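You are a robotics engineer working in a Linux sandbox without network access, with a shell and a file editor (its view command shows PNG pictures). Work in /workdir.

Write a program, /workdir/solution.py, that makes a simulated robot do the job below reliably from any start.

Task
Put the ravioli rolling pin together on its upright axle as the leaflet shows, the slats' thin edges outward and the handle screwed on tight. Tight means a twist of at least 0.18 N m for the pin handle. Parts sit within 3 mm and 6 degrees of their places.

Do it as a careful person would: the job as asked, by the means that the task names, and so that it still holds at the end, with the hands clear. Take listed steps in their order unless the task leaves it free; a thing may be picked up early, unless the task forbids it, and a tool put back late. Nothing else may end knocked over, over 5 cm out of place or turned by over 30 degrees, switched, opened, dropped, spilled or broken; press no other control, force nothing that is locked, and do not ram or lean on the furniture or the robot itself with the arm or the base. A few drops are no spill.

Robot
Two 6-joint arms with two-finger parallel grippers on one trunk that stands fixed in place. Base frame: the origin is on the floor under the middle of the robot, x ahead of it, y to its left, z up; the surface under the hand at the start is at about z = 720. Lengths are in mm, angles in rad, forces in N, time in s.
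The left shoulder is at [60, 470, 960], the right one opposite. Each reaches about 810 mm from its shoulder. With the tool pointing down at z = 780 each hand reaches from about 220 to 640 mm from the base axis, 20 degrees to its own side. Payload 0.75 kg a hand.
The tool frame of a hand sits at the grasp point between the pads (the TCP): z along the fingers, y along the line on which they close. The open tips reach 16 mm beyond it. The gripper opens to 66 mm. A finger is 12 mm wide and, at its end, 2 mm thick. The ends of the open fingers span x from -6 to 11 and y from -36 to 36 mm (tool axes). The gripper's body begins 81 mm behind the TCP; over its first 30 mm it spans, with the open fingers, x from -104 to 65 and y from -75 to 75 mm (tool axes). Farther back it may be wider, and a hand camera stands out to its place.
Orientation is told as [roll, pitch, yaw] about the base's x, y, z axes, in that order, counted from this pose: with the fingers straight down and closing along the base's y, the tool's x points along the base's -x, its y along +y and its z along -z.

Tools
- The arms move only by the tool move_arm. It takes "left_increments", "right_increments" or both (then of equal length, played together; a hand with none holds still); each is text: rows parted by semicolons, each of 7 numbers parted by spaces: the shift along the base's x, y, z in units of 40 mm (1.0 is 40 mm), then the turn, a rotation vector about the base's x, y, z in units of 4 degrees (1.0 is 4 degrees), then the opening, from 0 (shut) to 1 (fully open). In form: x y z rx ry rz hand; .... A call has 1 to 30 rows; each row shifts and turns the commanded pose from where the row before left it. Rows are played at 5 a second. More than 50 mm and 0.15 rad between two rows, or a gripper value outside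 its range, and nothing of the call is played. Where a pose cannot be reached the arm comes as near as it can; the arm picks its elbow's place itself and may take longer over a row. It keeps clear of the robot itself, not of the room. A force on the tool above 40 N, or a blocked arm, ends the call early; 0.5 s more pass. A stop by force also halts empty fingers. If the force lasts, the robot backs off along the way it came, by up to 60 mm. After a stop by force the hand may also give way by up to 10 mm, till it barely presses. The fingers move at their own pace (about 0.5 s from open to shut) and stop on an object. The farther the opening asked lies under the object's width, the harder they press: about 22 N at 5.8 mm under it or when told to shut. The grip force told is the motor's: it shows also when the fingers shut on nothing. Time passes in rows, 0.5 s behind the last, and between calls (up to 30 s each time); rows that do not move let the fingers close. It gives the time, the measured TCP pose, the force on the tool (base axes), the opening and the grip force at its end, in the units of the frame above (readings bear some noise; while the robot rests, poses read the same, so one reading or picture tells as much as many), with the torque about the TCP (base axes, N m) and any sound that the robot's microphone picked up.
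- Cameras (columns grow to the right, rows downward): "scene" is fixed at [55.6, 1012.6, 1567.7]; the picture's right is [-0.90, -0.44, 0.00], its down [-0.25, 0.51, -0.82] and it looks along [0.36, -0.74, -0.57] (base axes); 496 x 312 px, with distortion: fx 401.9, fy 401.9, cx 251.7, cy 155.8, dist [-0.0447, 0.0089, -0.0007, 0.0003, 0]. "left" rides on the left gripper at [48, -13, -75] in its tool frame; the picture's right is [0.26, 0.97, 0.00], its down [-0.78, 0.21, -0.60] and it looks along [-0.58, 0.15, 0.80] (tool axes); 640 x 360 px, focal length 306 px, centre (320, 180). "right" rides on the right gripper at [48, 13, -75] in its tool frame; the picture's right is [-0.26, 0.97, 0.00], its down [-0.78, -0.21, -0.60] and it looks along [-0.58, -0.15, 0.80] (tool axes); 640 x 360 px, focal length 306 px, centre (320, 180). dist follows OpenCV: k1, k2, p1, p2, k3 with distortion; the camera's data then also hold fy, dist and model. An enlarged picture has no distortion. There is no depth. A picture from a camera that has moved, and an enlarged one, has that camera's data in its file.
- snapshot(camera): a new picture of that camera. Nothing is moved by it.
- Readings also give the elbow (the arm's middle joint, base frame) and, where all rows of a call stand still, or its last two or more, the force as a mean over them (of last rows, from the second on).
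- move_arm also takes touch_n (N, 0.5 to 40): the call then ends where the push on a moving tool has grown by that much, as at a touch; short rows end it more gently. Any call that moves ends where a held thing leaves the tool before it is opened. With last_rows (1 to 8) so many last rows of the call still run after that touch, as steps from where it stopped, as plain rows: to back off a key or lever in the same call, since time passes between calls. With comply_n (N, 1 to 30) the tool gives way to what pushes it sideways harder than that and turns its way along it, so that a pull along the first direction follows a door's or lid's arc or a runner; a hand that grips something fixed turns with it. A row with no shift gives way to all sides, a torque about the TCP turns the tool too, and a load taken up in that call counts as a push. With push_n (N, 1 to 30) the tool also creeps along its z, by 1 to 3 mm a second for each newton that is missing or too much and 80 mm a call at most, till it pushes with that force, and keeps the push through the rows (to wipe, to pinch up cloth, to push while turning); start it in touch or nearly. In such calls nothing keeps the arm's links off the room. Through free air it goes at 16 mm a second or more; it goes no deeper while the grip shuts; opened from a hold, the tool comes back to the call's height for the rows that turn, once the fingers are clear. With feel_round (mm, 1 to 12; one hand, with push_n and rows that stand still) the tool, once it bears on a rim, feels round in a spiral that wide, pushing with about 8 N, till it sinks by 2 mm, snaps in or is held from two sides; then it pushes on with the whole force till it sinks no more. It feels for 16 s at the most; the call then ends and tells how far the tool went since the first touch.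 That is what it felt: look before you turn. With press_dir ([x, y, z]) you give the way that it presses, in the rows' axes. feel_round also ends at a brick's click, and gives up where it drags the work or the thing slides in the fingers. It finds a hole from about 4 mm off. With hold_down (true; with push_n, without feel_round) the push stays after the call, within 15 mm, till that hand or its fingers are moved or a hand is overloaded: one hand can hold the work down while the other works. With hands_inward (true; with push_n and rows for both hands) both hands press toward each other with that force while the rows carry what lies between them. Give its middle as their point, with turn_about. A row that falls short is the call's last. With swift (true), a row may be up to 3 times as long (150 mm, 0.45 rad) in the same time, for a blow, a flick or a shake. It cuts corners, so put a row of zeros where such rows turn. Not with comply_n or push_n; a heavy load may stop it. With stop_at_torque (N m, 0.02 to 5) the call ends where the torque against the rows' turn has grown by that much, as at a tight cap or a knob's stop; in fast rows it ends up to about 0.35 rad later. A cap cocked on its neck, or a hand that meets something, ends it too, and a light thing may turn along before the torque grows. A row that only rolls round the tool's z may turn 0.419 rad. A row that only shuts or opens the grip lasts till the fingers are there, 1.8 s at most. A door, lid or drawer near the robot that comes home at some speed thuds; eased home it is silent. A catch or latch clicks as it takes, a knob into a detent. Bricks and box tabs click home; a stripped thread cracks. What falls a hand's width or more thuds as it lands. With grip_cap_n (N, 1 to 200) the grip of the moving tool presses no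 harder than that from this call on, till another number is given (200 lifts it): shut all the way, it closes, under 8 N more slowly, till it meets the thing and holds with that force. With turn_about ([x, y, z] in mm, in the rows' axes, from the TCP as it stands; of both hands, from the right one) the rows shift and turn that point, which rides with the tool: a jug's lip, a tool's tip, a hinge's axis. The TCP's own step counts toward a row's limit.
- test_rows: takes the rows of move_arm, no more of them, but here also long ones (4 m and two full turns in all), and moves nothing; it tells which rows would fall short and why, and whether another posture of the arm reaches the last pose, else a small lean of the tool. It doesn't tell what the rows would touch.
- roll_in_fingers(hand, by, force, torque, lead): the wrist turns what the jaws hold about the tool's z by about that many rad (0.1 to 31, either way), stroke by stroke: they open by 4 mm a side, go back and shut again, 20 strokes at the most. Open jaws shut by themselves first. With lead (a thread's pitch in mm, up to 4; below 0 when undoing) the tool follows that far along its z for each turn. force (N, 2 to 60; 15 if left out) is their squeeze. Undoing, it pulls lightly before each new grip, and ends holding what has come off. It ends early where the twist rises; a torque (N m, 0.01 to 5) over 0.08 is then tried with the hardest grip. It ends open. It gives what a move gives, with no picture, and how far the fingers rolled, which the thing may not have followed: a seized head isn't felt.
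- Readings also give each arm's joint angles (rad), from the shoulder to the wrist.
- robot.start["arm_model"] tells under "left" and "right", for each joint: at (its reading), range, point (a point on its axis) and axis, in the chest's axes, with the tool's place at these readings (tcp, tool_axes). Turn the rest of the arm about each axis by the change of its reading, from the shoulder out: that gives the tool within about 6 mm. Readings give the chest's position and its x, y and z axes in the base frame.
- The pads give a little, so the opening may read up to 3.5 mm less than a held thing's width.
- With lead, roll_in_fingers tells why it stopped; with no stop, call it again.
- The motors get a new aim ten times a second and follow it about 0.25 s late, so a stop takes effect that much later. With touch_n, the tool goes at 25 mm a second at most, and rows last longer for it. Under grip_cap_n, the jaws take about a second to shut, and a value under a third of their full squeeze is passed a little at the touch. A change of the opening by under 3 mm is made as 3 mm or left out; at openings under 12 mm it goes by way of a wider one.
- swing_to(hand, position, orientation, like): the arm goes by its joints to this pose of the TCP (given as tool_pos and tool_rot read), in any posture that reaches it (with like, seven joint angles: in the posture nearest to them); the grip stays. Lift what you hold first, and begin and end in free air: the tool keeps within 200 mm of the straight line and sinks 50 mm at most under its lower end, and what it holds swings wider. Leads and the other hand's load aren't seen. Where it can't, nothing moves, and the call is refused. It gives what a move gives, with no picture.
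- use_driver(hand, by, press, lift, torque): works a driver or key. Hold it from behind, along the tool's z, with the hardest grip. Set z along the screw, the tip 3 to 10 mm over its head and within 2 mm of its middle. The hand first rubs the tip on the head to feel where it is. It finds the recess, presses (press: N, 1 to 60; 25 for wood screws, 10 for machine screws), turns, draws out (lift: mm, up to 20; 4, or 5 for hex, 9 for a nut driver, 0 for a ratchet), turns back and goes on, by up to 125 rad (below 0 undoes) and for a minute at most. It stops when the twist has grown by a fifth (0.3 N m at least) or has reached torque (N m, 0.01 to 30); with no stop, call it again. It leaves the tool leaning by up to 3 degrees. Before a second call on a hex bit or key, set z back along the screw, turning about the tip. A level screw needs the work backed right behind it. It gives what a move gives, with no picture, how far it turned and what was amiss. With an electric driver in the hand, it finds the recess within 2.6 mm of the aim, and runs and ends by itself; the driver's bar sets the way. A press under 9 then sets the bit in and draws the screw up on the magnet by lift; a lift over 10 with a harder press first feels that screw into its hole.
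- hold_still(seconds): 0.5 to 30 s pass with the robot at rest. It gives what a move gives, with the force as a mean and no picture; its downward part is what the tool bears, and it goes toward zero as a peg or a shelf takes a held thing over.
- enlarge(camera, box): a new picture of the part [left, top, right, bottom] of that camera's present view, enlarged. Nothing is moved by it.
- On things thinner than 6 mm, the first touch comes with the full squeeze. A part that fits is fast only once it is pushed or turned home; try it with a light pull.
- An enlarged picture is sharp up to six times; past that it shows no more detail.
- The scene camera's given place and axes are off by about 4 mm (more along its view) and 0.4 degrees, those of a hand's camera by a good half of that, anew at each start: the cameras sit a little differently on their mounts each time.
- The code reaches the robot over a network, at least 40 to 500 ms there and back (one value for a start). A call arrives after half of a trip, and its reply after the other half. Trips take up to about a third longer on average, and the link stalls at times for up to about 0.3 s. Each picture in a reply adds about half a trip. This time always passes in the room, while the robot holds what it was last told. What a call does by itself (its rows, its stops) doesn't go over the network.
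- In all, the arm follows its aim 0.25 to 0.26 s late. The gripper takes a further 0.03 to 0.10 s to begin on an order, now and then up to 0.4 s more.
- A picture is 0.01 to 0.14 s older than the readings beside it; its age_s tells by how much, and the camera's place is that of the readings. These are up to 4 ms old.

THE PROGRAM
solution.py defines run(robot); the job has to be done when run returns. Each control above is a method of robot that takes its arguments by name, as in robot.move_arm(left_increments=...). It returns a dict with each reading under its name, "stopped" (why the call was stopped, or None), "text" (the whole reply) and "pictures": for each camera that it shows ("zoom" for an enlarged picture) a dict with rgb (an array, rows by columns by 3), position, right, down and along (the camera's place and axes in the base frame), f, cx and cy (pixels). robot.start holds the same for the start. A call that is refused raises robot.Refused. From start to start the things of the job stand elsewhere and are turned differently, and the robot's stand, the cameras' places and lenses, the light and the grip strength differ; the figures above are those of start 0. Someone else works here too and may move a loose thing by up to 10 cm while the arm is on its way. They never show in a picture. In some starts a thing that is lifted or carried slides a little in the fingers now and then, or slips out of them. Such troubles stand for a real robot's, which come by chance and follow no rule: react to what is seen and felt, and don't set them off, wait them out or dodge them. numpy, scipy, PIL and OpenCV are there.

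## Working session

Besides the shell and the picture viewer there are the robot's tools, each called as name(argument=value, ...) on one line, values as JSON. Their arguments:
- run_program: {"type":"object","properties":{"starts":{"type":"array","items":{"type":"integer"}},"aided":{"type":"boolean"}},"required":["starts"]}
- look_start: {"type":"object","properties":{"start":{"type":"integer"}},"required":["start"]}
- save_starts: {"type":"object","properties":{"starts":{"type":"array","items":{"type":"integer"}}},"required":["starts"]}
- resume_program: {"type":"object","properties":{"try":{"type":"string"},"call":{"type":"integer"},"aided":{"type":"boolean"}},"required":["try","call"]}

Start 0 reads:
t: 0.0
left_tool_pos: [342.1, 241.9, 1085.0]
left_tool_rot: [0.014, 0.016, 0.0]
left_force: [0.4, 0.0, 0.8]
left_ft_torque: [0.02, 0.06, -0.01]
left_finger_gap: 65.9
left_grasp_force: 0.2
left_joint angles: [0.681, 0.03, 0.0, 1.454, 0.0, 1.681, 0.681]
left_elbow: [113.0, 427.0, 1258.0]
right_tool_pos: [283.0, -53.8, 1060.7]
right_tool_rot: [-0.019, 0.008, 0.005]
right_force: [-0.3, 0.0, 0.1]
right_ft_torque: [0.03, 0.0, 0.0]
right_finger_gap: 65.9
right_grasp_force: 0.0
right_joint angles: [1.08, 0.44, 0.0, 0.949, 0.0, 1.775, 1.073]
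right_elbow: [146.0, -310.1, 1206.0]
chest position: [0.0, -0.1, 960.0]
chest axes: [[1.0, 0.0, 0.0], [0.0, 1.0, 0.0], [0.0, 0.0, 1.0]]
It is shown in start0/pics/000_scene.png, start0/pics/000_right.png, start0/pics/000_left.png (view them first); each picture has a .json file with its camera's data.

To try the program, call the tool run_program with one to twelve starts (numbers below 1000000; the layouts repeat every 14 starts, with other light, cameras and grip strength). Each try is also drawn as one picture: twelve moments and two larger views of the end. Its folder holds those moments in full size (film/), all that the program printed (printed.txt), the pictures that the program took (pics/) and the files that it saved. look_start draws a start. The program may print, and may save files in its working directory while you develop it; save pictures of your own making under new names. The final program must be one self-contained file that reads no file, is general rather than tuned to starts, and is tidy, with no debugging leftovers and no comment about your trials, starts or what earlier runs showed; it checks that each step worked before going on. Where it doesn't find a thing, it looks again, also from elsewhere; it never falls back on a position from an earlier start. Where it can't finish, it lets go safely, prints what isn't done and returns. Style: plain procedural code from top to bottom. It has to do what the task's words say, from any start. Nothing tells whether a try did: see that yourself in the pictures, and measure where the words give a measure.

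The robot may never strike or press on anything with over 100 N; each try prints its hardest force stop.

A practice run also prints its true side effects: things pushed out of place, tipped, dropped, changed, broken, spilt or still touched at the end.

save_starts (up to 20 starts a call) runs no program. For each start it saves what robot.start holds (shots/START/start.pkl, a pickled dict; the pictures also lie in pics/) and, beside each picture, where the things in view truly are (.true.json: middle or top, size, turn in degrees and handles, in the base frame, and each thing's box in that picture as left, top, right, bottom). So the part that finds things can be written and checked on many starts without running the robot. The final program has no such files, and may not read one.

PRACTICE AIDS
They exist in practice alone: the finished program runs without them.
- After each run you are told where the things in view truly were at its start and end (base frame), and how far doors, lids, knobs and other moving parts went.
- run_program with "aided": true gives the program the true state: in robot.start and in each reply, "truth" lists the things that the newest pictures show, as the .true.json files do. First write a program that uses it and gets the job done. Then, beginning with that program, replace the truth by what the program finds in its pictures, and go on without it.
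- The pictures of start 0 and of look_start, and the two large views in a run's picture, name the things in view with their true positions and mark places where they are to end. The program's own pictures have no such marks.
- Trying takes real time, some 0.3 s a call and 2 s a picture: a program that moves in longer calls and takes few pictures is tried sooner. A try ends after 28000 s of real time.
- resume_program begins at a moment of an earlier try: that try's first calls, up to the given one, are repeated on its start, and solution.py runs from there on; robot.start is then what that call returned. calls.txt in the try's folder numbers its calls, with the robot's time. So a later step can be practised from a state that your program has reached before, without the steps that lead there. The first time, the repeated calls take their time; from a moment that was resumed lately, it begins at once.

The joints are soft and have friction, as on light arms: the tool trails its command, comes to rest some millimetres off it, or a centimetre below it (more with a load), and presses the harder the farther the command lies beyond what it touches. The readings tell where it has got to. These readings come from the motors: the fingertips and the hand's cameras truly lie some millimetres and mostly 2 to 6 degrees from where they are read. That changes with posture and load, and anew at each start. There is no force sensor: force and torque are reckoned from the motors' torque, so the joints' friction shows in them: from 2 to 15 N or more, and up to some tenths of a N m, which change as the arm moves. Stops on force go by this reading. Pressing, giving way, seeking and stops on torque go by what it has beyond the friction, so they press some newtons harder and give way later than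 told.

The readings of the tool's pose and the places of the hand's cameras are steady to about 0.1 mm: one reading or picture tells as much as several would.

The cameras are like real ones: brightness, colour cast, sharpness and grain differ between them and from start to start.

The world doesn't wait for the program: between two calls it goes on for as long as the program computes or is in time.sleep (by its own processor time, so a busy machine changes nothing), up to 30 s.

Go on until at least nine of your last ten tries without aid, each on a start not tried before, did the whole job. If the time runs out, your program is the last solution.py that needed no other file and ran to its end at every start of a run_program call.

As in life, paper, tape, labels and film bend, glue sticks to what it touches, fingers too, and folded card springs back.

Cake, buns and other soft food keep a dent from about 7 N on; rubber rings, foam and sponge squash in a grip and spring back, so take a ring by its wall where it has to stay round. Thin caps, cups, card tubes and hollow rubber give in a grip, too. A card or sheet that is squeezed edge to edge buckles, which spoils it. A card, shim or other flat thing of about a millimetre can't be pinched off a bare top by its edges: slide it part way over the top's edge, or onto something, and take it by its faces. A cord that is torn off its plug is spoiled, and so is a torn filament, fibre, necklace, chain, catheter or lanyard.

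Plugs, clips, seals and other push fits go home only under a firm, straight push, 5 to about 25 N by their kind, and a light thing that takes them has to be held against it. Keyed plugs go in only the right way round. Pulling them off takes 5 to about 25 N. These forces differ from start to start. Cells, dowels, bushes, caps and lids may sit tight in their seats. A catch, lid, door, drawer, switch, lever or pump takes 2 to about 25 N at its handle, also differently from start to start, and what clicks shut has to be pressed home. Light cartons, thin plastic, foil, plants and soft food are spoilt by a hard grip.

```bash
cd /workdir; ls -laR . | head -50; cat start0/pics/*.json; nproc; free -g; python3 -c "import cv2, scipy, numpy; print(cv2.__version__, scipy.__version__, numpy.__version__)"
```

```text
.:
total 16
drwxr-xr-x  4 agent agent 4096 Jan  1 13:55 .
drwxr-xr-x 22 root  root  4096 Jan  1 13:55 ..
drwxr-xr-x  2 agent agent 4096 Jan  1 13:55 pics
drwxr-xr-x  3 agent agent 4096 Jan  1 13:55 start0

./pics:
total 8
drwxr-xr-x 2 agent agent 4096 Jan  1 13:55 .
drwxr-xr-x 4 agent agent 4096 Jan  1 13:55 ..

./start0:
total 12
drwxr-xr-x 3 agent agent 4096 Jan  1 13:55 .
drwxr-xr-x 4 agent agent 4096 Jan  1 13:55 ..
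drwxr-xr-x 2 agent agent 4096 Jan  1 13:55 pics

./start0/pics:
total 848
drwxr-xr-x 2 agent agent   4096 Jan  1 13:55 .
drwxr-xr-x 3 agent agent   4096 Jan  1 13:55 ..
-rw-r--r-- 1 agent agent    195 Jan  1  1970 000_left.json
-rw-r--r-- 1 agent agent 308626 Jan  1  1970 000_left.png
-rw-r--r-- 1 agent agent    197 Jan  1  1970 000_right.json
-rw-r--r-- 1 agent agent 290028 Jan  1  1970 000_right.png
-rw-r--r-- 1 agent agent    274 Jan  1  1970 000_scene.json
-rw-r--r-- 1 agent agent 241829 Jan  1  1970 000_scene.png
{"position": [295.2, 227.1, 1160.4], "right": [-0.2566, 0.9663, 0.0181], "down": [0.7849, 0.1974, 0.5874], "along": [0.564, 0.1649, -0.8091], "f": 305.9, "cx": 320.0, "cy": 180.0, "age_s": 0.028}{"position": [236.2, -40.6, 1135.1], "right": [0.2506, 0.9679, -0.0204], "down": [0.7822, -0.1901, 0.5933], "along": [0.5703, -0.1647, -0.8047], "f": 305.9, "cx": 320.0, "cy": 180.0, "age_s": 0.03}{"position": [55.6, 1012.6, 1567.7], "right": [-0.8969, -0.4422, 0.0], "down": [-0.253, 0.5131, -0.8202], "along": [0.3627, -0.7356, -0.5721], "f": 401.9, "cx": 251.7, "cy": 155.8, "fy": 401.9, "dist": [-0.0447, 0.0089, -0.0007, 0.0003, 0], "model": "radial", "age_s": 0.04}2
               total        used        free      shared  buff/cache   available
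Mem:               3           0           3           0           0           3
Swap:              0           0           0
4.12.0 1.16.1 2.3.5
```

View /workdir/start0/pics/000_scene.png

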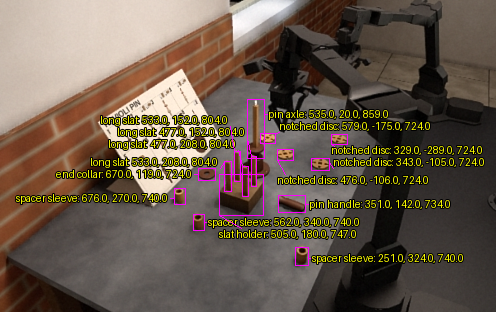

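View /workdir/start0/pics/000_right.png

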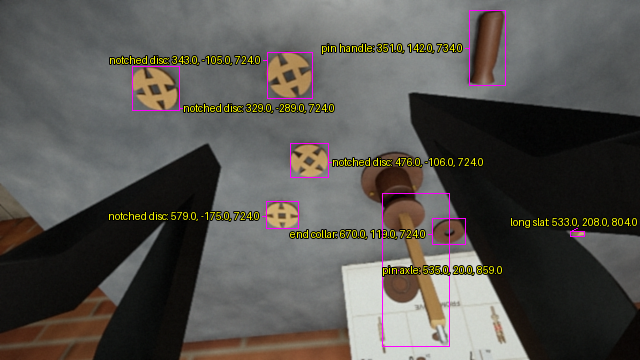

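View /workdir/start0/pics/000_left.png

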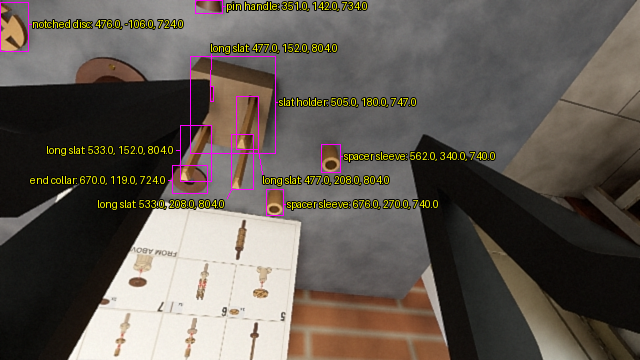

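save_starts(starts=[0,1,2,3,4,5,6,7,8,9,10,11,12,13])

```text
shots/0: start.pkl, pics/000_scene.true.json, pics/000_right.true.json, pics/000_left.true.json
shots/1: start.pkl, pics/000_scene.true.json, pics/000_right.true.json, pics/000_left.true.json
shots/2: start.pkl, pics/000_scene.true.json, pics/000_right.true.json, pics/000_left.true.json
shots/3: start.pkl, pics/000_scene.true.json, pics/000_right.true.json, pics/000_left.true.json
shots/4: start.pkl, pics/000_scene.true.json, pics/000_right.true.json, pics/000_left.true.json
shots/5: start.pkl, pics/000_scene.true.json, pics/000_right.true.json, pics/000_left.true.json
shots/6: start.pkl, pics/000_scene.true.json, pics/000_right.true.json, pics/000_left.true.json
shots/7: start.pkl, pics/000_scene.true.json, pics/000_right.true.json, pics/000_left.true.json
shots/8: start.pkl, pics/000_scene.true.json, pics/000_right.true.json, pics/000_left.true.json
shots/9: start.pkl, pics/000_scene.true.json, pics/000_right.true.json, pics/000_left.true.json
shots/10: start.pkl, pics/000_scene.true.json, pics/000_right.true.json, pics/000_left.true.json
shots/11: start.pkl, pics/000_scene.true.json, pics/000_right.true.json, pics/000_left.true.json
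shots/12: start.pkl, pics/000_scene.true.json, pics/000_right.true.json, pics/000_left.true.json
shots/13: start.pkl, pics/000_scene.true.json, pics/000_right.true.json, pics/000_left.true.json
```

look_start(start=1)

```text
t: 0.0
left_tool_pos: [293.6, 198.8, 1109.0]
left_tool_rot: [0.012, 0.014, -0.003]
left_force: [-1.3, -1.1, 0.9]
left_ft_torque: [0.04, 0.0, 0.0]
left_finger_gap: 66.0
left_grasp_force: 0.0
left_joint angles: [0.859, 0.021, 0.0, 1.382, 0.003, 1.758, 0.855]
left_elbow: [102.9, 419.9, 1259.0]
right_tool_pos: [287.6, -10.8, 1065.7]
right_tool_rot: [-0.021, 0.011, 0.009]
right_force: [-0.3, -0.6, -0.6]
right_ft_torque: [0.01, -0.01, -0.04]
right_finger_gap: 66.0
right_grasp_force: 0.1
right_joint angles: [1.11, 0.716, 0.0, 0.45, 0.002, 2.0, 1.101]
right_elbow: [166.9, -253.1, 1147.0]
chest position: [-0.2, 0.1, 959.9]
chest axes: [[1.0, -0.0004, 0.0], [0.0004, 1.0, 0.0], [0.0, 0.0, 1.0]]
pictures: runs/002_start1/pics/000_scene.png, runs/002_start1/pics/000_right.png, runs/002_start1/pics/000_left.png
```

```bash
cd /workdir; ls shots/0 shots/0/pics; cat shots/0/pics/000_scene.true.json; python3 -c "
import pickle
d=pickle.load(open('shots/0/start.pkl','rb'))
for k,v in d.items():
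    if k=='pictures':
        for c,p in v.items(): print(c,{a:(b if a!='rgb' else b.shape) for a,b in p.items()})
    else: print(k,repr(v))
"
```

```text
shots/0:
pics
start.pkl

shots/0/pics:
000_left.json
000_left.png
000_left.true.json
000_right.json
000_right.png
000_right.true.json
000_scene.json
000_scene.png
000_scene.true.json
{"time_s": 0.0, "things": [{"name": "notched disc", "centre": [579.0, -175.0, 724.0], "size": [58.0, 58.0, 8.0], "yaw": 169.0, "tilt": 0, "foot_top_z": [720.0, 728.0], "box": [260, 133, 275, 143]}, {"name": "spacer sleeve", "centre": [251.0, 324.0, 740.0], "size": [28.0, 28.0, 40.0], "yaw": 158.0, "tilt": 0, "foot_top_z": [720.0, 760.0], "box": [295, 247, 308, 265]}, {"name": "notched disc", "centre": [343.0, -105.0, 724.0], "size": [58.0, 58.0, 8.0], "yaw": 101.0, "tilt": 0, "foot_top_z": [720.0, 728.0], "box": [311, 158, 329, 170]}, {"name": "spacer sleeve", "centre": [562.0, 340.0, 740.0], "size": [28.0, 28.0, 40.0], "yaw": -32.0, "tilt": 0, "foot_top_z": [720.0, 760.0], "box": [193, 214, 204, 230]}, {"name": "notched disc", "centre": [329.0, -289.0, 724.0], "size": [58.0, 58.0, 8.0], "yaw": -2.0, "tilt": 0, "foot_top_z": [720.0, 728.0], "box": [331, 134, 347, 144]}, {"name": "spacer sleeve", "centre": [676.0, 270.0, 740.0], "size": [28.0, 28.0, 40.0], "yaw": 97.0, "tilt": 0, "foot_top_z": [720.0, 760.0], "box": [174, 188, 185, 204]}, {"name": "notched disc", "centre": [476.0, -106.0, 724.0], "size": [58.0, 58.0, 8.0], "yaw": -47.0, "tilt": 0, "foot_top_z": [720.0, 728.0], "box": [277, 149, 293, 160]}, {"name": "long slat", "centre": [477.0, 208.0, 804.0], "size": [14.0, 11.0, 152.0], "yaw": -180.0, "tilt": 0, "foot_top_z": [728.0, 879.0], "box": [242, 166, 248, 196]}, {"name": "long slat", "centre": [533.0, 208.0, 804.0], "size": [14.0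, 11.0, 152.0], "yaw": -180.0, "tilt": 0, "foot_top_z": [728.0, 879.0], "box": [224, 161, 231, 191]}, {"name": "long slat", "centre": [477.0, 152.0, 804.0], "size": [14.0, 11.0, 152.0], "yaw": -180.0, "tilt": 0, "foot_top_z": [728.0, 879.0], "box": [251, 156, 256, 186]}, {"name": "long slat", "centre": [533.0, 152.0, 804.0], "size": [14.0, 11.0, 152.0], "yaw": -180.0, "tilt": 0, "foot_top_z": [728.0, 879.0], "box": [234, 151, 240, 181]}, {"name": "end collar", "centre": [670.0, 119.0, 724.0], "size": [58.0, 58.0, 8.0], "yaw": 34.0, "tilt": 0, "foot_top_z": [720.0, 728.0], "box": [198, 168, 215, 180]}, {"name": "pin handle", "centre": [351.0, 142.0, 734.0], "size": [30.0, 30.0, 80.0], "yaw": 177.0, "tilt": 92, "foot_top_z": [718.0, 750.0], "box": [278, 195, 305, 212]}, {"name": "pin axle", "centre": [535.0, 20.0, 859.0], "size": [58.0, 58.0, 262.0], "yaw": -90.0, "tilt": 0, "foot_top_z": [728.0, 990.0], "box": [247, 99, 264, 158]}, {"name": "slat holder", "centre": [505.0, 180.0, 747.0], "size": [100.0, 100.0, 55.0], "yaw": -90.0, "tilt": 0, "foot_top_z": [720.0, 775.0], "box": [219, 174, 263, 215]}]}stopped None
text 't: 0.0\nleft_tool_pos: [342.1, 241.9, 1085.0]\nleft_tool_rot: [0.014, 0.016, 0.0]\nleft_force: [0.4, 0.0, 0.8]\nleft_ft_torque: [0.02, 0.06, -0.01]\nleft_finger_gap: 65.9\nleft_grasp_force: 0.2\nleft_joint angles: [0.681, 0.03, 0.0, 1.454, 0.0, 1.681, 0.681]\nleft_elbow: [113.0, 427.0, 1258.0]\nright_tool_pos: [283.0, -53.8, 1060.7]\nright_tool_rot: [-0.019, 0.008, 0.005]\nright_force: [-0.3, 0.0, 0.1]\nright_ft_torque: [0.03, 0.0, 0.0]\nright_finger_gap: 65.9\nright_grasp_force: 0.0\nright_joint angles: [1.08, 0.44, 0.0, 0.949, 0.0, 1.775, 1.073]\nright_elbow: [146.0, -310.1, 1206.0]\nchest position: [0.0, -0.1, 960.0]\nchest axes: [[1.0, 0.0, 0.0], [0.0,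 1.0, 0.0], [0.0, 0.0, 1.0]]'
t 0.0
left_tool_pos [342.1, 241.9, 1085.0]
left_tool_rot [0.014, 0.016, 0.0]
left_force [0.4, 0.0, 0.8]
left_ft_torque [0.02, 0.06, -0.01]
left_finger_gap 65.9
left_grasp_force 0.2
left_joint angles [0.681, 0.03, 0.0, 1.454, 0.0, 1.681, 0.681]
left_elbow [113.0, 427.0, 1258.0]
right_tool_pos [283.0, -53.8, 1060.7]
right_tool_rot [-0.019, 0.008, 0.005]
right_force [-0.3, 0.0, 0.1]
right_ft_torque [0.03, 0.0, 0.0]
right_finger_gap 65.9
right_grasp_force 0.0
right_joint angles [1.08, 0.44, 0.0, 0.949, 0.0, 1.775, 1.073]
right_elbow [146.0, -310.1, 1206.0]
chest position [0.0, -0.1, 960.0]
chest axes [[1.0, 0.0, 0.0], [0.0, 1.0, 0.0], [0.0, 0.0, 1.0]]
scene {'position': array([  55.6, 1012.6, 1567.7]), 'right': array([-0.8969, -0.4422,  0.    ]), 'down': array([-0.253 ,  0.5131, -0.8202]), 'along': array([ 0.3627, -0.7356, -0.5721]), 'f': 401.9, 'cx': 251.7, 'cy': 155.8, 'fy': 401.9, 'dist': array([-0.0447,  0.0089, -0.0007,  0.0003,  0.    ]), 'model': 'radial', 'age_s': 0.04, 'rgb': (312, 496, 3)}
right {'position': array([ 236.2,  -40.6, 1135.1]), 'right': array([ 0.2506,  0.9679, -0.0204]), 'down': array([ 0.7822, -0.1901,  0.5933]), 'along': array([ 0.5703, -0.1647, -0.8047]), 'f': 305.9, 'cx': 320.0, 'cy': 180.0, 'age_s': 0.03, 'rgb': (360, 640, 3)}
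left {'position': array([ 295.2,  227.1, 1160.4]), 'right': array([-0.2566,  0.9663,  0.0181]), 'down': array([0.7849, 0.1974, 0.5874]), 'along': array([ 0.564 ,  0.1649, -0.8091]), 'f': 305.9, 'cx': 320.0, 'cy': 180.0, 'age_s': 0.028, 'rgb': (360, 640, 3)}
arm_model {'left': {'at': [0.68033, 0.02897, 0.0, 1.45368, 0.0, 1.68058, 0.67998], 'range': [[-3.05433, 3.05433], [-1.81514, 1.22173], [0.0, 0.0], [0.03491, 3.10669], [-3.05433, 3.05433], [-1.8326, 2.19911], [-3.05433, 3.05433]], 'point': [[60.0, 470.0, -48.0], [60.0, 470.0, 0.0], [60.0, 470.0, 0.0], [113.0, 427.1, 298.1], [267.9, 301.8, 315.7], [345.3, 239.1, 324.5], [343.6, 240.5, 219.8]], 'axis': [[0.0, 0.0, -1.0], [0.6291, 0.7774, 0.0], [0.0, 0.0, 0.0], [0.6291, 0.7774, 0.0], [-0.7743, 0.6266, -0.088], [0.6291, 0.7774, 0.0], [0.0168, -0.0136, 0.9998]], 'slides': [False, False, False, False, False, False, False], 'tcp': [342.1, 241.8, 124.8], 'tool_axes': [[-0.9999, -0.0005, 0.016], [-0.0003, 0.9999, 0.0136], [-0.016, 0.0136, -0.9998]]}, 'right': {'at': [1.07966, 0.43982, 0.0, 0.94876, -0.00035, 1.77535, 1.07355], 'range': [[-3.05433, 3.05433], [-1.81514, 1.22173], [0.0, 0.0], [0.03491, 3.10669], [-3.05433, 3.05433], [-1.8326, 2.19911], [-3.05433, 3.05433]], 'point': [[60.0, -470.0, -48.1], [60.0, -470.0, 0.0], [60.0, -470.0, 0.0], [145.7, -309.9, 246.1], [238.4, -136.4, 282.4], [284.8, -49.7, 300.5], [283.8, -51.8, 195.8]], 'axis': [[0.0, 0.0, 1.0], [-0.8818, 0.4717, 0.0], [0.0, 0.0, 0.0], [-0.8818, 0.4717, 0.0], [0.4639, 0.8672, 0.1813], [-0.8817, 0.4717, -0.0004], [-0.0101, -0.0198, -0.9998]], 'slides': [False, False, False, False, False, False, False], 'tcp': [282.9, -53.7, 100.8], 'tool_axes': [[-0.9999, -0.005, 0.0094], [-0.0052, 0.9998, -0.0197], [-0.0093, -0.0197, -0.9998]]}}
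```

View /workdir/runs/002_start1/pics/000_scene.png

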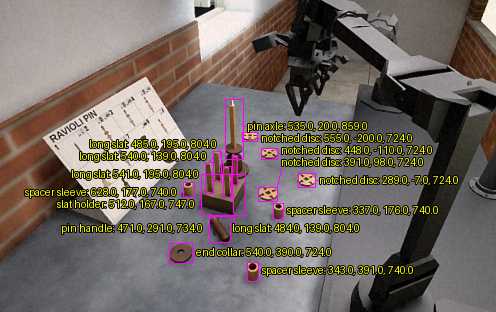

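```bash
cd /workdir; cat > tab.py <<'E'
import json,pickle,sys
import numpy as np
for s in range(14):
    T={}
    for c in ['scene','left','right']:
        for t in json.load(open(f'shots/{s}/pics/000_{c}.true.json'))['things']:
            T[(t['name'],tuple(t['centre']))]=t
    d=pickle.load(open(f'shots/{s}/start.pkl','rb'))
    print('== start',s,d['left_tool_pos'],d['right_tool_pos'],d['chest position'],d['pictures']['scene']['position'],len(T))
    for k in sorted(T):
        t=T[k]; print('  ',t['name'],t['centre'],t['size'],t['yaw'],t['tilt'],t['foot_top_z'])
E
python3 tab.py
cat > solution.py <<'E'
import numpy as np
def run(robot):
    r=robot.enlarge(camera="scene",box=[90,60,230,200]); print(r.keys()); print(r['text'])
    r=robot.enlarge(camera="scene",box=[190,90,320,230])
    r=robot.enlarge(camera="left",box=[60,200,310,360])
    r=robot.enlarge(camera="right",box=[240,30,340,110])
    r=robot.enlarge(camera="right",box=[330,140,490,360])
    r=robot.swing_to(hand="left",position=[480,150,1050],orientation=[0,0,0]); print(r['text'])
    r=robot.snapshot(camera="left"); print(r['text'])
E
```

```text
== start 0 [342.1, 241.9, 1085.0] [283.0, -53.8, 1060.7] [0.0, -0.1, 960.0] [  55.6 1012.6 1567.7] 15
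   end collar [670.0, 119.0, 724.0] [58.0, 58.0, 8.0] 34.0 0 [720.0, 728.0]
   long slat [477.0, 152.0, 804.0] [14.0, 11.0, 152.0] -180.0 0 [728.0, 879.0]
   long slat [477.0, 208.0, 804.0] [14.0, 11.0, 152.0] -180.0 0 [728.0, 879.0]
   long slat [533.0, 152.0, 804.0] [14.0, 11.0, 152.0] -180.0 0 [728.0, 879.0]
   long slat [533.0, 208.0, 804.0] [14.0, 11.0, 152.0] -180.0 0 [728.0, 879.0]
   notched disc [329.0, -289.0, 724.0] [58.0, 58.0, 8.0] -2.0 0 [720.0, 728.0]
   notched disc [343.0, -105.0, 724.0] [58.0, 58.0, 8.0] 101.0 0 [720.0, 728.0]
   notched disc [476.0, -106.0, 724.0] [58.0, 58.0, 8.0] -47.0 0 [720.0, 728.0]
   notched disc [579.0, -175.0, 724.0] [58.0, 58.0, 8.0] 169.0 0 [720.0, 728.0]
   pin axle [535.0, 20.0, 859.0] [58.0, 58.0, 262.0] -90.0 0 [728.0, 990.0]
   pin handle [351.0, 142.0, 734.0] [30.0, 30.0, 80.0] 177.0 92 [718.0, 750.0]
   slat holder [505.0, 180.0, 747.0] [100.0, 100.0, 55.0] -90.0 0 [720.0, 775.0]
   spacer sleeve [251.0, 324.0, 740.0] [28.0, 28.0, 40.0] 158.0 0 [720.0, 760.0]
   spacer sleeve [562.0, 340.0, 740.0] [28.0, 28.0, 40.0] -32.0 0 [720.0, 760.0]
   spacer sleeve [676.0, 270.0, 740.0] [28.0, 28.0, 40.0] 97.0 0 [720.0, 760.0]
== start 1 [293.6, 198.8, 1109.0] [287.6, -10.8, 1065.7] [-0.2, 0.1, 959.9] [ 198.6  835.1 1431. ] 15
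   end collar [540.0, 390.0, 724.0] [58.0, 58.0, 8.0] -14.0 0 [720.0, 728.0]
   long slat [484.0, 139.0, 804.0] [14.0, 11.0, 152.0] 179.0 0 [728.0, 879.0]
   long slat [485.0, 195.0, 804.0] [14.0, 11.0, 152.0] 179.0 0 [728.0, 879.0]
   long slat [540.0, 139.0, 804.0] [14.0, 11.0, 152.0] 179.0 0 [728.0, 879.0]
   long slat [541.0, 195.0, 804.0] [14.0, 11.0, 152.0] 179.0 0 [728.0, 879.0]
   notched disc [289.0, -7.0, 724.0] [58.0, 58.0, 8.0] 142.0 0 [720.0, 728.0]
   notched disc [391.0, 98.0, 724.0] [58.0, 58.0, 8.0] 46.0 0 [720.0, 728.0]
   notched disc [448.0, -110.0, 724.0] [58.0, 58.0, 8.0] 158.0 0 [720.0, 728.0]
   notched disc [555.0, -200.0, 724.0] [58.0, 58.0, 8.0] 17.0 0 [720.0, 728.0]
   pin axle [535.0, 20.0, 859.0] [58.0, 58.0, 262.0] -90.0 0 [728.0, 990.0]
   pin handle [471.0, 291.0, 734.0] [30.0, 30.0, 80.0] 139.0 92 [718.0, 750.0]
   slat holder [512.0, 167.0, 747.0] [100.0, 100.0, 55.0] -91.0 0 [720.0, 775.0]
   spacer sleeve [337.0, 176.0, 740.0] [28.0, 28.0, 40.0] -109.0 0 [720.0, 760.0]
   spacer sleeve [343.0, 391.0, 740.0] [28.0, 28.0, 40.0] -31.0 0 [720.0, 760.0]
   spacer sleeve [628.0, 177.0, 740.0] [28.0, 28.0, 40.0] 146.0 0 [720.0, 760.0]
== start 2 [342.9, 331.4, 1050.2] [349.1, -42.9, 1021.9] [0.0, -0.0, 959.9] [-239.7  918.5 2295.2] 14
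   end collar [509.0, 409.0, 724.0] [58.0, 58.0, 8.0] 148.0 0 [720.0, 728.0]
   long slat [435.0, 246.0, 804.0] [14.0, 11.0, 152.0] 165.0 0 [728.0, 879.0]
   long slat [450.0, 300.0, 804.0] [14.0, 11.0, 152.0] 165.0 0 [728.0, 879.0]
   long slat [504.0, 285.0, 804.0] [14.0, 11.0, 152.0] 165.0 0 [728.0, 879.0]
   notched disc [359.0, 43.0, 724.0] [58.0, 58.0, 8.0] 146.0 0 [720.0, 728.0]
   notched disc [365.0, -265.0, 724.0] [58.0, 58.0, 8.0] -75.0 0 [720.0, 728.0]
   notched disc [496.0, -71.0, 724.0] [58.0, 58.0, 8.0] 28.0 0 [720.0, 728.0]
   notched disc [627.0, 264.0, 724.0] [58.0, 58.0, 8.0] -132.0 0 [720.0, 728.0]
   pin axle [535.0, 70.0, 859.0] [58.0, 58.0, 262.0] -90.0 0 [728.0, 990.0]
   pin handle [368.0, 493.0, 734.0] [30.0, 30.0, 80.0] -169.0 92 [718.0, 750.0]
   slat holder [470.0, 265.0, 747.0] [100.0, 100.0, 55.0] -105.0 0 [720.0, 775.0]
   spacer sleeve [357.0, 135.0, 740.0] [28.0, 28.0, 40.0] -157.0 0 [720.0, 760.0]
   spacer sleeve [587.0, 435.0, 740.0] [28.0, 28.0, 40.0] -13.0 0 [720.0, 760.0]
   spacer sleeve [614.0, 169.0, 740.0] [28.0, 28.0, 40.0] 51.0 0 [720.0, 760.0]
== start 3 [365.3, 203.5, 1024.2] [344.0, -74.5, 1022.9] [0.1, 0.1, 960.1] [ -10.6  821.5 1413.9] 15
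   end collar [498.0, 461.0, 724.0] [58.0, 58.0, 8.0] 133.0 0 [720.0, 728.0]
   long slat [527.0, 166.0, 804.0] [14.0, 11.0, 152.0] 159.0 0 [728.0, 879.0]
   long slat [546.0, 218.0, 804.0] [14.0, 11.0, 152.0] 159.0 0 [728.0, 879.0]
   long slat [579.0, 146.0, 804.0] [14.0, 11.0, 152.0] 159.0 0 [728.0, 879.0]
   long slat [599.0, 199.0, 804.0] [14.0, 11.0, 152.0] 159.0 0 [728.0, 879.0]
   notched disc [316.0, 22.0, 724.0] [58.0, 58.0, 8.0] 140.0 0 [720.0, 728.0]
   notched disc [385.0, -330.0, 724.0] [58.0, 58.0, 8.0] -64.0 0 [720.0, 728.0]
   notched disc [495.0, -99.0, 724.0] [58.0, 58.0, 8.0] 27.0 0 [720.0, 728.0]
   notched disc [509.0, -194.0, 724.0] [58.0, 58.0, 8.0] 99.0 0 [720.0, 728.0]
   pin axle [535.0, 20.0, 859.0] [58.0, 58.0, 262.0] -90.0 0 [728.0, 990.0]
   pin handle [613.0, 349.0, 734.0] [30.0, 30.0, 80.0] -43.0 92 [718.0, 750.0]
   slat holder [563.0, 182.0, 747.0] [100.0, 100.0, 55.0] -111.0 0 [720.0, 775.0]
   spacer sleeve [311.0, 215.0, 740.0] [28.0, 28.0, 40.0] 178.0 0 [720.0, 760.0]
   spacer sleeve [434.0, 199.0, 740.0] [28.0, 28.0, 40.0] 72.0 0 [720.0, 760.0]
   spacer sleeve [468.0, 148.0, 740.0] [28.0, 28.0, 40.0] -7.0 0 [720.0, 760.0]
== start 4 [380.9, 332.5, 1084.2] [349.9, -37.6, 1022.1] [0.1, -0.0, 959.9] [ 478.1 -653.8 1462.1] 15
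   end collar [411.0, -8.0, 724.0] [58.0, 58.0, 8.0] -1.0 0 [720.0, 728.0]
   long slat [504.0, 219.0, 804.0] [14.0, 11.0, 152.0] -172.0 0 [728.0, 879.0]
   long slat [512.0, 164.0, 804.0] [14.0, 11.0, 152.0] -172.0 0 [728.0, 879.0]
   long slat [559.0, 227.0, 804.0] [14.0, 11.0, 152.0] -172.0 0 [728.0, 879.0]
   long slat [568.0, 172.0, 804.0] [14.0, 11.0, 152.0] -172.0 0 [728.0, 879.0]
   notched disc [306.0, -89.0, 724.0] [58.0, 58.0, 8.0] 80.0 0 [720.0, 728.0]
   notched disc [378.0, 134.0, 724.0] [58.0, 58.0, 8.0] -108.0 0 [720.0, 728.0]
   notched disc [401.0, -200.0, 724.0] [58.0, 58.0, 8.0] 162.0 0 [720.0, 728.0]
   notched disc [533.0, -130.0, 724.0] [58.0, 58.0, 8.0] -179.0 0 [720.0, 728.0]
   pin axle [535.0, 20.0, 859.0] [58.0, 58.0, 262.0] -90.0 0 [728.0, 990.0]
   pin handle [294.0, 305.0, 734.0] [30.0, 30.0, 80.0] -14.0 92 [718.0, 750.0]
   slat holder [536.0, 196.0, 747.0] [100.0, 100.0, 55.0] -82.0 0 [720.0, 775.0]
   spacer sleeve [261.0, 213.0, 740.0] [28.0, 28.0, 40.0] 9.0 0 [720.0, 760.0]
   spacer sleeve [455.0, 332.0, 740.0] [28.0, 28.0, 40.0] 3.0 0 [720.0, 760.0]
   spacer sleeve [612.0, 372.0, 740.0] [28.0, 28.0, 40.0] 21.0 0 [720.0, 760.0]
== start 5 [296.0, 195.2, 1126.4] [277.9, -78.2, 1084.2] [-0.1, -0.0, 959.9] [  69.3 1045.9 1717.5] 15
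   end collar [506.0, 339.0, 724.0] [58.0, 58.0, 8.0] 118.0 0 [720.0, 728.0]
   long slat [455.0, 134.0, 804.0] [14.0, 11.0, 152.0] 170.0 0 [728.0, 879.0]
   long slat [465.0, 189.0, 804.0] [14.0, 11.0, 152.0] 170.0 0 [728.0, 879.0]
   long slat [511.0, 124.0, 804.0] [14.0, 11.0, 152.0] 170.0 0 [728.0, 879.0]
   long slat [520.0, 180.0, 804.0] [14.0, 11.0, 152.0] 170.0 0 [728.0, 879.0]
   notched disc [309.0, -32.0, 724.0] [58.0, 58.0, 8.0] 175.0 0 [720.0, 728.0]
   notched disc [421.0, -16.0, 724.0] [58.0, 58.0, 8.0] -26.0 0 [720.0, 728.0]
   notched disc [451.0, -119.0, 724.0] [58.0, 58.0, 8.0] 105.0 0 [720.0, 728.0]
   notched disc [460.0, -269.0, 724.0] [58.0, 58.0, 8.0] -140.0 0 [720.0, 728.0]
   pin axle [535.0, 20.0, 859.0] [58.0, 58.0, 262.0] -90.0 0 [728.0, 990.0]
   pin handle [627.0, 148.0, 734.0] [30.0, 30.0, 80.0] -40.0 92 [718.0, 750.0]
   slat holder [488.0, 157.0, 747.0] [100.0, 100.0, 55.0] -100.0 0 [720.0, 775.0]
   spacer sleeve [315.0, 126.0, 740.0] [28.0, 28.0, 40.0] 166.0 0 [720.0, 760.0]
   spacer sleeve [607.0, 415.0, 740.0] [28.0, 28.0, 40.0] 1.0 0 [720.0, 760.0]
   spacer sleeve [631.0, 328.0, 740.0] [28.0, 28.0, 40.0] 124.0 0 [720.0, 760.0]
== start 6 [325.7, 137.5, 1023.9] [264.1, -117.1, 1067.8] [0.0, 0.2, 960.0] [ 189.3  792.8 1484.7] 15
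   end collar [624.0, 85.0, 724.0] [58.0, 58.0, 8.0] -88.0 0 [720.0, 728.0]
   long slat [453.0, 168.0, 804.0] [14.0, 11.0, 152.0] -171.0 0 [728.0, 879.0]
   long slat [461.0, 113.0, 804.0] [14.0, 11.0, 152.0] -171.0 0 [728.0, 879.0]
   long slat [508.0, 176.0, 804.0] [14.0, 11.0, 152.0] -171.0 0 [728.0, 879.0]
   long slat [517.0, 121.0, 804.0] [14.0, 11.0, 152.0] -171.0 0 [728.0, 879.0]
   notched disc [316.0, -98.0, 724.0] [58.0, 58.0, 8.0] 18.0 0 [720.0, 728.0]
   notched disc [402.0, -17.0, 724.0] [58.0, 58.0, 8.0] -179.0 0 [720.0, 728.0]
   notched disc [527.0, -130.0, 724.0] [58.0, 58.0, 8.0] -49.0 0 [720.0, 728.0]
   notched disc [688.0, -168.0, 724.0] [58.0, 58.0, 8.0] -77.0 0 [720.0, 728.0]
   pin axle [535.0, 20.0, 859.0] [58.0, 58.0, 262.0] -90.0 0 [728.0, 990.0]
   pin handle [322.0, 103.0, 734.0] [30.0, 30.0, 80.0] 95.0 92 [718.0, 750.0]
   slat holder [485.0, 144.0, 747.0] [100.0, 100.0, 55.0] -81.0 0 [720.0, 775.0]
   spacer sleeve [365.0, 204.0, 740.0] [28.0, 28.0, 40.0] -105.0 0 [720.0, 760.0]
   spacer sleeve [605.0, 344.0, 740.0] [28.0, 28.0, 40.0] 46.0 0 [720.0, 760.0]
   spacer sleeve [609.0, 190.0, 740.0] [28.0, 28.0, 40.0] 19.0 0 [720.0, 760.0]
== start 7 [291.0, 749.4, 1015.3] [281.9, -59.1, 1050.1] [-0.1, 0.0, 960.1] [ 256.4 -675.  1478.6] 14
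   end collar [300.0, 213.0, 724.0] [58.0, 58.0, 8.0] -143.0 0 [720.0, 728.0]
   long slat [535.0, 252.0, 804.0] [14.0, 11.0, 152.0] 159.0 0 [728.0, 879.0]
   long slat [555.0, 305.0, 804.0] [14.0, 11.0, 152.0] 159.0 0 [728.0, 879.0]
   long slat [587.0, 232.0, 804.0] [14.0, 11.0, 152.0] 159.0 0 [728.0, 879.0]
   long slat [607.0, 284.0, 804.0] [14.0, 11.0, 152.0] 159.0 0 [728.0, 879.0]
   notched disc [343.0, 64.0, 724.0] [58.0, 58.0, 8.0] -105.0 0 [720.0, 728.0]
   notched disc [345.0, -59.0, 724.0] [58.0, 58.0, 8.0] 104.0 0 [720.0, 728.0]
   notched disc [427.0, -175.0, 724.0] [58.0, 58.0, 8.0] 45.0 0 [720.0, 728.0]
   notched disc [600.0, -309.0, 724.0] [58.0, 58.0, 8.0] -70.0 0 [720.0, 728.0]
   pin axle [535.0, 70.0, 859.0] [58.0, 58.0, 262.0] -90.0 0 [728.0, 990.0]
   pin handle [420.0, 191.0, 734.0] [30.0, 30.0, 80.0] -155.0 92 [718.0, 750.0]
   spacer sleeve [526.0, 444.0, 740.0] [28.0, 28.0, 40.0] 144.0 0 [720.0, 760.0]
   spacer sleeve [560.0, 552.0, 740.0] [28.0, 28.0, 40.0] 6.0 0 [720.0, 760.0]
   spacer sleeve [562.0, 383.0, 740.0] [28.0, 28.0, 40.0] -161.0 0 [720.0, 760.0]
== start 8 [337.1, 247.8, 1066.7] [283.5, -52.6, 1065.9] [0.2, -0.1, 960.1] [ 379.8  896.5 1458.8] 15
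   end collar [628.0, 107.0, 724.0] [58.0, 58.0, 8.0] -32.0 0 [720.0, 728.0]
   long slat [466.0, 168.0, 804.0] [14.0, 11.0, 152.0] 180.0 0 [728.0, 879.0]
   long slat [466.0, 224.0, 804.0] [14.0, 11.0, 152.0] 180.0 0 [728.0, 879.0]
   long slat [522.0, 168.0, 804.0] [14.0, 11.0, 152.0] 180.0 0 [728.0, 879.0]
   long slat [522.0, 224.0, 804.0] [14.0, 11.0, 152.0] 180.0 0 [728.0, 879.0]
   notched disc [363.0, -234.0, 724.0] [58.0, 58.0, 8.0] 46.0 0 [720.0, 728.0]
   notched disc [481.0, -100.0, 724.0] [58.0, 58.0, 8.0] -96.0 0 [720.0, 728.0]
   notched disc [614.0, -311.0, 724.0] [58.0, 58.0, 8.0] 171.0 0 [720.0, 728.0]
   notched disc [628.0, -96.0, 724.0] [58.0, 58.0, 8.0] -81.0 0 [720.0, 728.0]
   pin axle [535.0, 20.0, 859.0] [58.0, 58.0, 262.0] -90.0 0 [728.0, 990.0]
   pin handle [470.0, 477.0, 734.0] [30.0, 30.0, 80.0] -60.0 92 [718.0, 750.0]
   slat holder [494.0, 196.0, 747.0] [100.0, 100.0, 55.0] -90.0 0 [720.0, 775.0]
   spacer sleeve [389.0, 322.0, 740.0] [28.0, 28.0, 40.0] 76.0 0 [720.0, 760.0]
   spacer sleeve [438.0, 105.0, 740.0] [28.0, 28.0, 40.0] -133.0 0 [720.0, 760.0]
   spacer sleeve [501.0, 305.0, 740.0] [28.0, 28.0, 40.0] -69.0 0 [720.0, 760.0]
== start 9 [288.5, 206.0, 1140.2] [338.5, -97.7, 1023.3] [-0.0, -0.1, 959.9] [ 240.2 -746.2 1445.2] 15
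   end collar [392.0, 285.0, 724.0] [58.0, 58.0, 8.0] -15.0 0 [720.0, 728.0]
   long slat [488.0, 161.0, 804.0] [14.0, 11.0, 152.0] 143.0 0 [728.0, 879.0]
   long slat [522.0, 206.0, 804.0] [14.0, 11.0, 152.0] 143.0 0 [728.0, 879.0]
   long slat [533.0, 127.0, 804.0] [14.0, 11.0, 152.0] 143.0 0 [728.0, 879.0]
   long slat [566.0, 172.0, 804.0] [14.0, 11.0, 152.0] 143.0 0 [728.0, 879.0]
   notched disc [365.0, -207.0, 724.0] [58.0, 58.0, 8.0] -65.0 0 [720.0, 728.0]
   notched disc [374.0, -36.0, 724.0] [58.0, 58.0, 8.0] 179.0 0 [720.0, 728.0]
   notched disc [524.0, -314.0, 724.0] [58.0, 58.0, 8.0] -144.0 0 [720.0, 728.0]
   notched disc [578.0, -125.0, 724.0] [58.0, 58.0, 8.0] -97.0 0 [720.0, 728.0]
   pin axle [535.0, 20.0, 859.0] [58.0, 58.0, 262.0] -90.0 0 [728.0, 990.0]
   pin handle [548.0, 281.0, 734.0] [30.0, 30.0, 80.0] 174.0 92 [718.0, 750.0]
   slat holder [527.0, 167.0, 747.0] [100.0, 100.0, 55.0] -127.0 0 [720.0, 775.0]
   spacer sleeve [384.0, 118.0, 740.0] [28.0, 28.0, 40.0] -138.0 0 [720.0, 760.0]
   spacer sleeve [527.0, 366.0, 740.0] [28.0, 28.0, 40.0] 164.0 0 [720.0, 760.0]
   spacer sleeve [645.0, 355.0, 740.0] [28.0, 28.0, 40.0] 0.0 0 [720.0, 760.0]
== start 10 [352.1, 224.5, 1024.4] [278.4, -75.8, 1067.0] [-0.1, 0.1, 960.2] [ -88.4 1093.9 1564.3] 15
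   end collar [634.0, 134.0, 724.0] [58.0, 58.0, 8.0] 116.0 0 [720.0, 728.0]
   long slat [479.0, 174.0, 804.0] [14.0, 11.0, 152.0] 177.0 0 [728.0, 879.0]
   long slat [482.0, 230.0, 804.0] [14.0, 11.0, 152.0] 177.0 0 [728.0, 879.0]
   long slat [535.0, 172.0, 804.0] [14.0, 11.0, 152.0] 177.0 0 [728.0, 879.0]
   long slat [537.0, 228.0, 804.0] [14.0, 11.0, 152.0] 177.0 0 [728.0, 879.0]
   notched disc [349.0, -58.0, 724.0] [58.0, 58.0, 8.0] -156.0 0 [720.0, 728.0]
   notched disc [358.0, 47.0, 724.0] [58.0, 58.0, 8.0] 30.0 0 [720.0, 728.0]
   notched disc [424.0, -239.0, 724.0] [58.0, 58.0, 8.0] -176.0 0 [720.0, 728.0]
   notched disc [634.0, -252.0, 724.0] [58.0, 58.0, 8.0] -37.0 0 [720.0, 728.0]
   pin axle [535.0, 20.0, 859.0] [58.0, 58.0, 262.0] -90.0 0 [728.0, 990.0]
   pin handle [561.0, 368.0, 734.0] [30.0, 30.0, 80.0] -153.0 92 [718.0, 750.0]
   slat holder [508.0, 201.0, 747.0] [100.0, 100.0, 55.0] -93.0 0 [720.0, 775.0]
   spacer sleeve [386.0, 254.0, 740.0] [28.0, 28.0, 40.0] -43.0 0 [720.0, 760.0]
   spacer sleeve [475.0, 341.0, 740.0] [28.0, 28.0, 40.0] 27.0 0 [720.0, 760.0]
   spacer sleeve [617.0, 459.0, 740.0] [28.0, 28.0, 40.0] 77.0 0 [720.0, 760.0]
== start 11 [349.3, 231.2, 1075.8] [286.2, -32.8, 1065.1] [-0.0, 0.1, 960.1] [ 216.2 -554.5 1550. ] 15
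   end collar [631.0, 376.0, 724.0] [58.0, 58.0, 8.0] -34.0 0 [720.0, 728.0]
   long slat [477.0, 202.0, 804.0] [14.0, 11.0, 152.0] 180.0 0 [728.0, 879.0]
   long slat [477.0, 258.0, 804.0] [14.0, 11.0, 152.0] 180.0 0 [728.0, 879.0]
   long slat [533.0, 202.0, 804.0] [14.0, 11.0, 152.0] 180.0 0 [728.0, 879.0]
   long slat [533.0, 258.0, 804.0] [14.0, 11.0, 152.0] 180.0 0 [728.0, 879.0]
   notched disc [234.0, -153.0, 724.0] [58.0, 58.0, 8.0] -26.0 0 [720.0, 728.0]
   notched disc [392.0, -107.0, 724.0] [58.0, 58.0, 8.0] -36.0 0 [720.0, 728.0]
   notched disc [399.0, 85.0, 724.0] [58.0, 58.0, 8.0] -165.0 0 [720.0, 728.0]
   notched disc [580.0, -34.0, 724.0] [58.0, 58.0, 8.0] 29.0 0 [720.0, 728.0]
   pin axle [535.0, 70.0, 859.0] [58.0, 58.0, 262.0] -90.0 0 [728.0, 990.0]
   pin handle [621.0, 246.0, 734.0] [30.0, 30.0, 80.0] 28.0 92 [718.0, 750.0]
   slat holder [505.0, 230.0, 747.0] [100.0, 100.0, 55.0] -90.0 0 [720.0, 775.0]
   spacer sleeve [412.0, 219.0, 740.0] [28.0, 28.0, 40.0] -86.0 0 [720.0, 760.0]
   spacer sleeve [481.0, 493.0, 740.0] [28.0, 28.0, 40.0] -98.0 0 [720.0, 760.0]
   spacer sleeve [670.0, 127.0, 740.0] [28.0, 28.0, 40.0] 22.0 0 [720.0, 760.0]
== start 12 [304.7, 180.6, 1089.4] [335.0, -110.7, 1023.6] [0.0, -0.1, 960.2] [  61.2  796.2 1448.8] 15
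   end collar [561.0, 361.0, 724.0] [58.0, 58.0, 8.0] 66.0 0 [720.0, 728.0]
   long slat [489.0, 190.0, 804.0] [14.0, 11.0, 152.0] -146.0 0 [728.0, 879.0]
   long slat [520.0, 143.0, 804.0] [14.0, 11.0, 152.0] -146.0 0 [728.0, 879.0]
   long slat [535.0, 221.0, 804.0] [14.0, 11.0, 152.0] -146.0 0 [728.0, 879.0]
   long slat [566.0, 174.0, 804.0] [14.0, 11.0, 152.0] -146.0 0 [728.0, 879.0]
   notched disc [318.0, -147.0, 724.0] [58.0, 58.0, 8.0] 62.0 0 [720.0, 728.0]
   notched disc [348.0, 49.0, 724.0] [58.0, 58.0, 8.0] 86.0 0 [720.0, 728.0]
   notched disc [556.0, -278.0, 724.0] [58.0, 58.0, 8.0] -169.0 0 [720.0, 728.0]
   notched disc [575.0, -115.0, 724.0] [58.0, 58.0, 8.0] 100.0 0 [720.0, 728.0]
   pin axle [535.0, 20.0, 859.0] [58.0, 58.0, 262.0] -90.0 0 [728.0, 990.0]
   pin handle [292.0, 197.0, 734.0] [30.0, 30.0, 80.0] 75.0 92 [718.0, 750.0]
   slat holder [527.0, 182.0, 747.0] [100.0, 100.0, 55.0] -56.0 0 [720.0, 775.0]
   spacer sleeve [405.0, 300.0, 740.0] [28.0, 28.0, 40.0] 12.0 0 [720.0, 760.0]
   spacer sleeve [645.0, 128.0, 740.0] [28.0, 28.0, 40.0] 126.0 0 [720.0, 760.0]
   spacer sleeve [657.0, 283.0, 740.0] [28.0, 28.0, 40.0] 78.0 0 [720.0, 760.0]
== start 13 [347.7, 233.2, 1025.0] [277.9, -78.2, 1060.6] [-0.0, 0.1, 960.0] [ 272.9 -637.2 1481.5] 15
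   end collar [441.0, 298.0, 724.0] [58.0, 58.0, 8.0] -111.0 0 [720.0, 728.0]
   long slat [561.0, 188.0, 804.0] [14.0, 11.0, 152.0] -143.0 0 [728.0, 879.0]
   long slat [595.0, 144.0, 804.0] [14.0, 11.0, 152.0] -143.0 0 [728.0, 879.0]
   long slat [605.0, 222.0, 804.0] [14.0, 11.0, 152.0] -143.0 0 [728.0, 879.0]
   long slat [639.0, 178.0, 804.0] [14.0, 11.0, 152.0] -143.0 0 [728.0, 879.0]
   notched disc [339.0, -44.0, 724.0] [58.0, 58.0, 8.0] -113.0 0 [720.0, 728.0]
   notched disc [436.0, -20.0, 724.0] [58.0, 58.0, 8.0] -173.0 0 [720.0, 728.0]
   notched disc [500.0, -215.0, 724.0] [58.0, 58.0, 8.0] 145.0 0 [720.0, 728.0]
   notched disc [644.0, -230.0, 724.0] [58.0, 58.0, 8.0] -135.0 0 [720.0, 728.0]
   pin axle [535.0, 20.0, 859.0] [58.0, 58.0, 262.0] -90.0 0 [728.0, 990.0]
   pin handle [499.0, 396.0, 734.0] [30.0, 30.0, 80.0] -6.0 92 [718.0, 750.0]
   slat holder [600.0, 183.0, 747.0] [100.0, 100.0, 55.0] -53.0 0 [720.0, 775.0]
   spacer sleeve [464.0, 459.0, 740.0] [28.0, 28.0, 40.0] 21.0 0 [720.0, 760.0]
   spacer sleeve [466.0, 185.0, 740.0] [28.0, 28.0, 40.0] 2.0 0 [720.0, 760.0]
   spacer sleeve [650.0, 440.0, 740.0] [28.0, 28.0, 40.0] 21.0 0 [720.0, 760.0]
```

run_program(starts=[0], aided=true)

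```text
start 0: the program ran to its end; ended at 7 s after 7 calls; force stops 0; side effects: none; picture: runs/003_start0/film.png
truly, at the start (base frame, mm): notched disc middle [579.0, -175.0, 724.0], turned 169.0 degrees; spacer sleeve middle [251.0, 324.0, 740.0], turned 158.0 degrees; notched disc middle [343.0, -105.0, 724.0], turned 101.0 degrees; spacer sleeve middle [562.0, 340.0, 740.0], turned -32.0 degrees; notched disc middle [329.0, -289.0, 724.0], turned -2.0 degrees; spacer sleeve middle [676.0, 270.0, 740.0], turned 97.0 degrees; notched disc middle [476.0, -106.0, 724.0], turned -47.0 degrees; long slat middle [477.0, 208.0, 804.0], turned -180.0 degrees; long slat middle [533.0, 208.0, 804.0], turned -180.0 degrees; long slat middle [477.0, 152.0, 804.0], turned -180.0 degrees; long slat middle [533.0, 152.0, 804.0], turned -180.0 degrees; end collar middle [670.0, 119.0, 724.0], turned 34.0 degrees; pin handle middle [351.0, 142.0, 734.0], turned 177.0 degrees; pin axle middle [535.0, 20.0, 859.0], turned -90.0 degrees; slat holder middle [505.0, 180.0, 747.0], turned -90.0 degrees
truly, at the end (base frame, mm): notched disc middle [579.0, -175.0, 724.0], turned 169.0 degrees; spacer sleeve middle [251.0, 324.0, 740.0], turned 158.0 degrees; notched disc middle [343.0, -105.0, 724.0], turned 101.0 degrees; spacer sleeve middle [562.0, 340.0, 740.0], turned -32.0 degrees; notched disc middle [329.0, -289.0, 724.0], turned -2.0 degrees; spacer sleeve middle [676.0, 270.0, 740.0], turned 97.0 degrees; notched disc middle [476.0, -106.0, 724.0], turned -47.0 degrees; long slat middle [477.0, 208.0, 804.0], turned -180.0 degrees; long slat middle [533.0, 208.0, 804.0], turned -180.0 degrees; long slat middle [477.0, 152.0, 804.0],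 turned -180.0 degrees; long slat middle [533.0, 152.0, 804.0], turned -180.0 degrees; end collar middle [670.0, 119.0, 724.0], turned 34.0 degrees; pin handle middle [351.0, 142.0, 734.0], turned 177.0 degrees; pin axle middle [535.0, 20.0, 859.0], turned -90.0 degrees; slat holder middle [505.0, 180.0, 747.0], turned -90.0 degrees; leaflet middle [829.0, 121.0, 853.0], turned -90.0 degrees
dict_keys(['stopped', 'text', '2.21 times; it has an f, cx and cy of its own', 'truth', 'pictures'])
2.21 times; it has an f, cx and cy of its own
t: 5.8
left_tool_pos: [477.5, 148.0, 1040.3]
left_tool_rot: [0.017, 0.021, -0.002]
left_force: [-13.3, 8.8, -5.9]
left_ft_torque: [-0.08, -0.05, 0.06]
left_finger_gap: 65.9
left_grasp_force: 0.1
left_joint angles: [0.656, 0.777, 0.0, 0.426, 0.0, 1.967, 0.654]
left_elbow: [260.0, 315.9, 1132.1]
right_tool_pos: [282.8, -53.7, 1060.7]
right_tool_rot: [-0.019, 0.01, 0.005]
right_force: [-1.0, -1.1, -1.1]
right_ft_torque: [-0.01, -0.03, -0.03]
right_finger_gap: 65.9
right_grasp_force: 0.1
right_joint angles: [1.079, 0.44, 0.0, 0.949, 0.002, 1.775, 1.073]
right_elbow: [146.0, -310.1, 1206.0]
chest position: [0.0, -0.1, 960.0]
chest axes: [[1.0, 0.0, 0.0], [0.0, 1.0, 0.0], [0.0, 0.0, 1.0]]
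taken
```

```bash
cd /workdir; ls -R runs/003_start0; cat runs/003_start0/calls.txt; cat runs/003_start0/pics/001*.json
```

```text
runs/003_start0:
calls.txt
film
film.png
pics
printed.txt
solution.py

runs/003_start0/film:
00_0s.png
01_0s.png
02_0s.png
03_6s.png
04_6s.png
05_6s.png
06_6s.png
07_6s.png
08_6s.png
09_7s.png
10_7s.png
11_7s.png

runs/003_start0/pics:
000_left.json
000_left.png
000_right.json
000_right.png
000_scene.json
000_scene.png
001_zoom.json
001_zoom.png
002_zoom.json
002_zoom.png
003_zoom.json
003_zoom.png
004_zoom.json
004_zoom.png
005_zoom.json
005_zoom.png
008_left.json
008_left.png
1 0.2 s enlarge
2 0.9 s enlarge
3 1.6 s enlarge
4 2.3 s enlarge
5 3.1 s enlarge
6 5.8 s swing_to
7 6.2 s snapshot
{"position": [55.6, 1012.6, 1567.7], "right": [-0.8969, -0.4422, 0.0], "down": [-0.253, 0.5131, -0.8202], "along": [0.3627, -0.7356, -0.5721], "f": 886.6, "cx": 451.9, "cy": 213.2, "age_s": 0.046}
```

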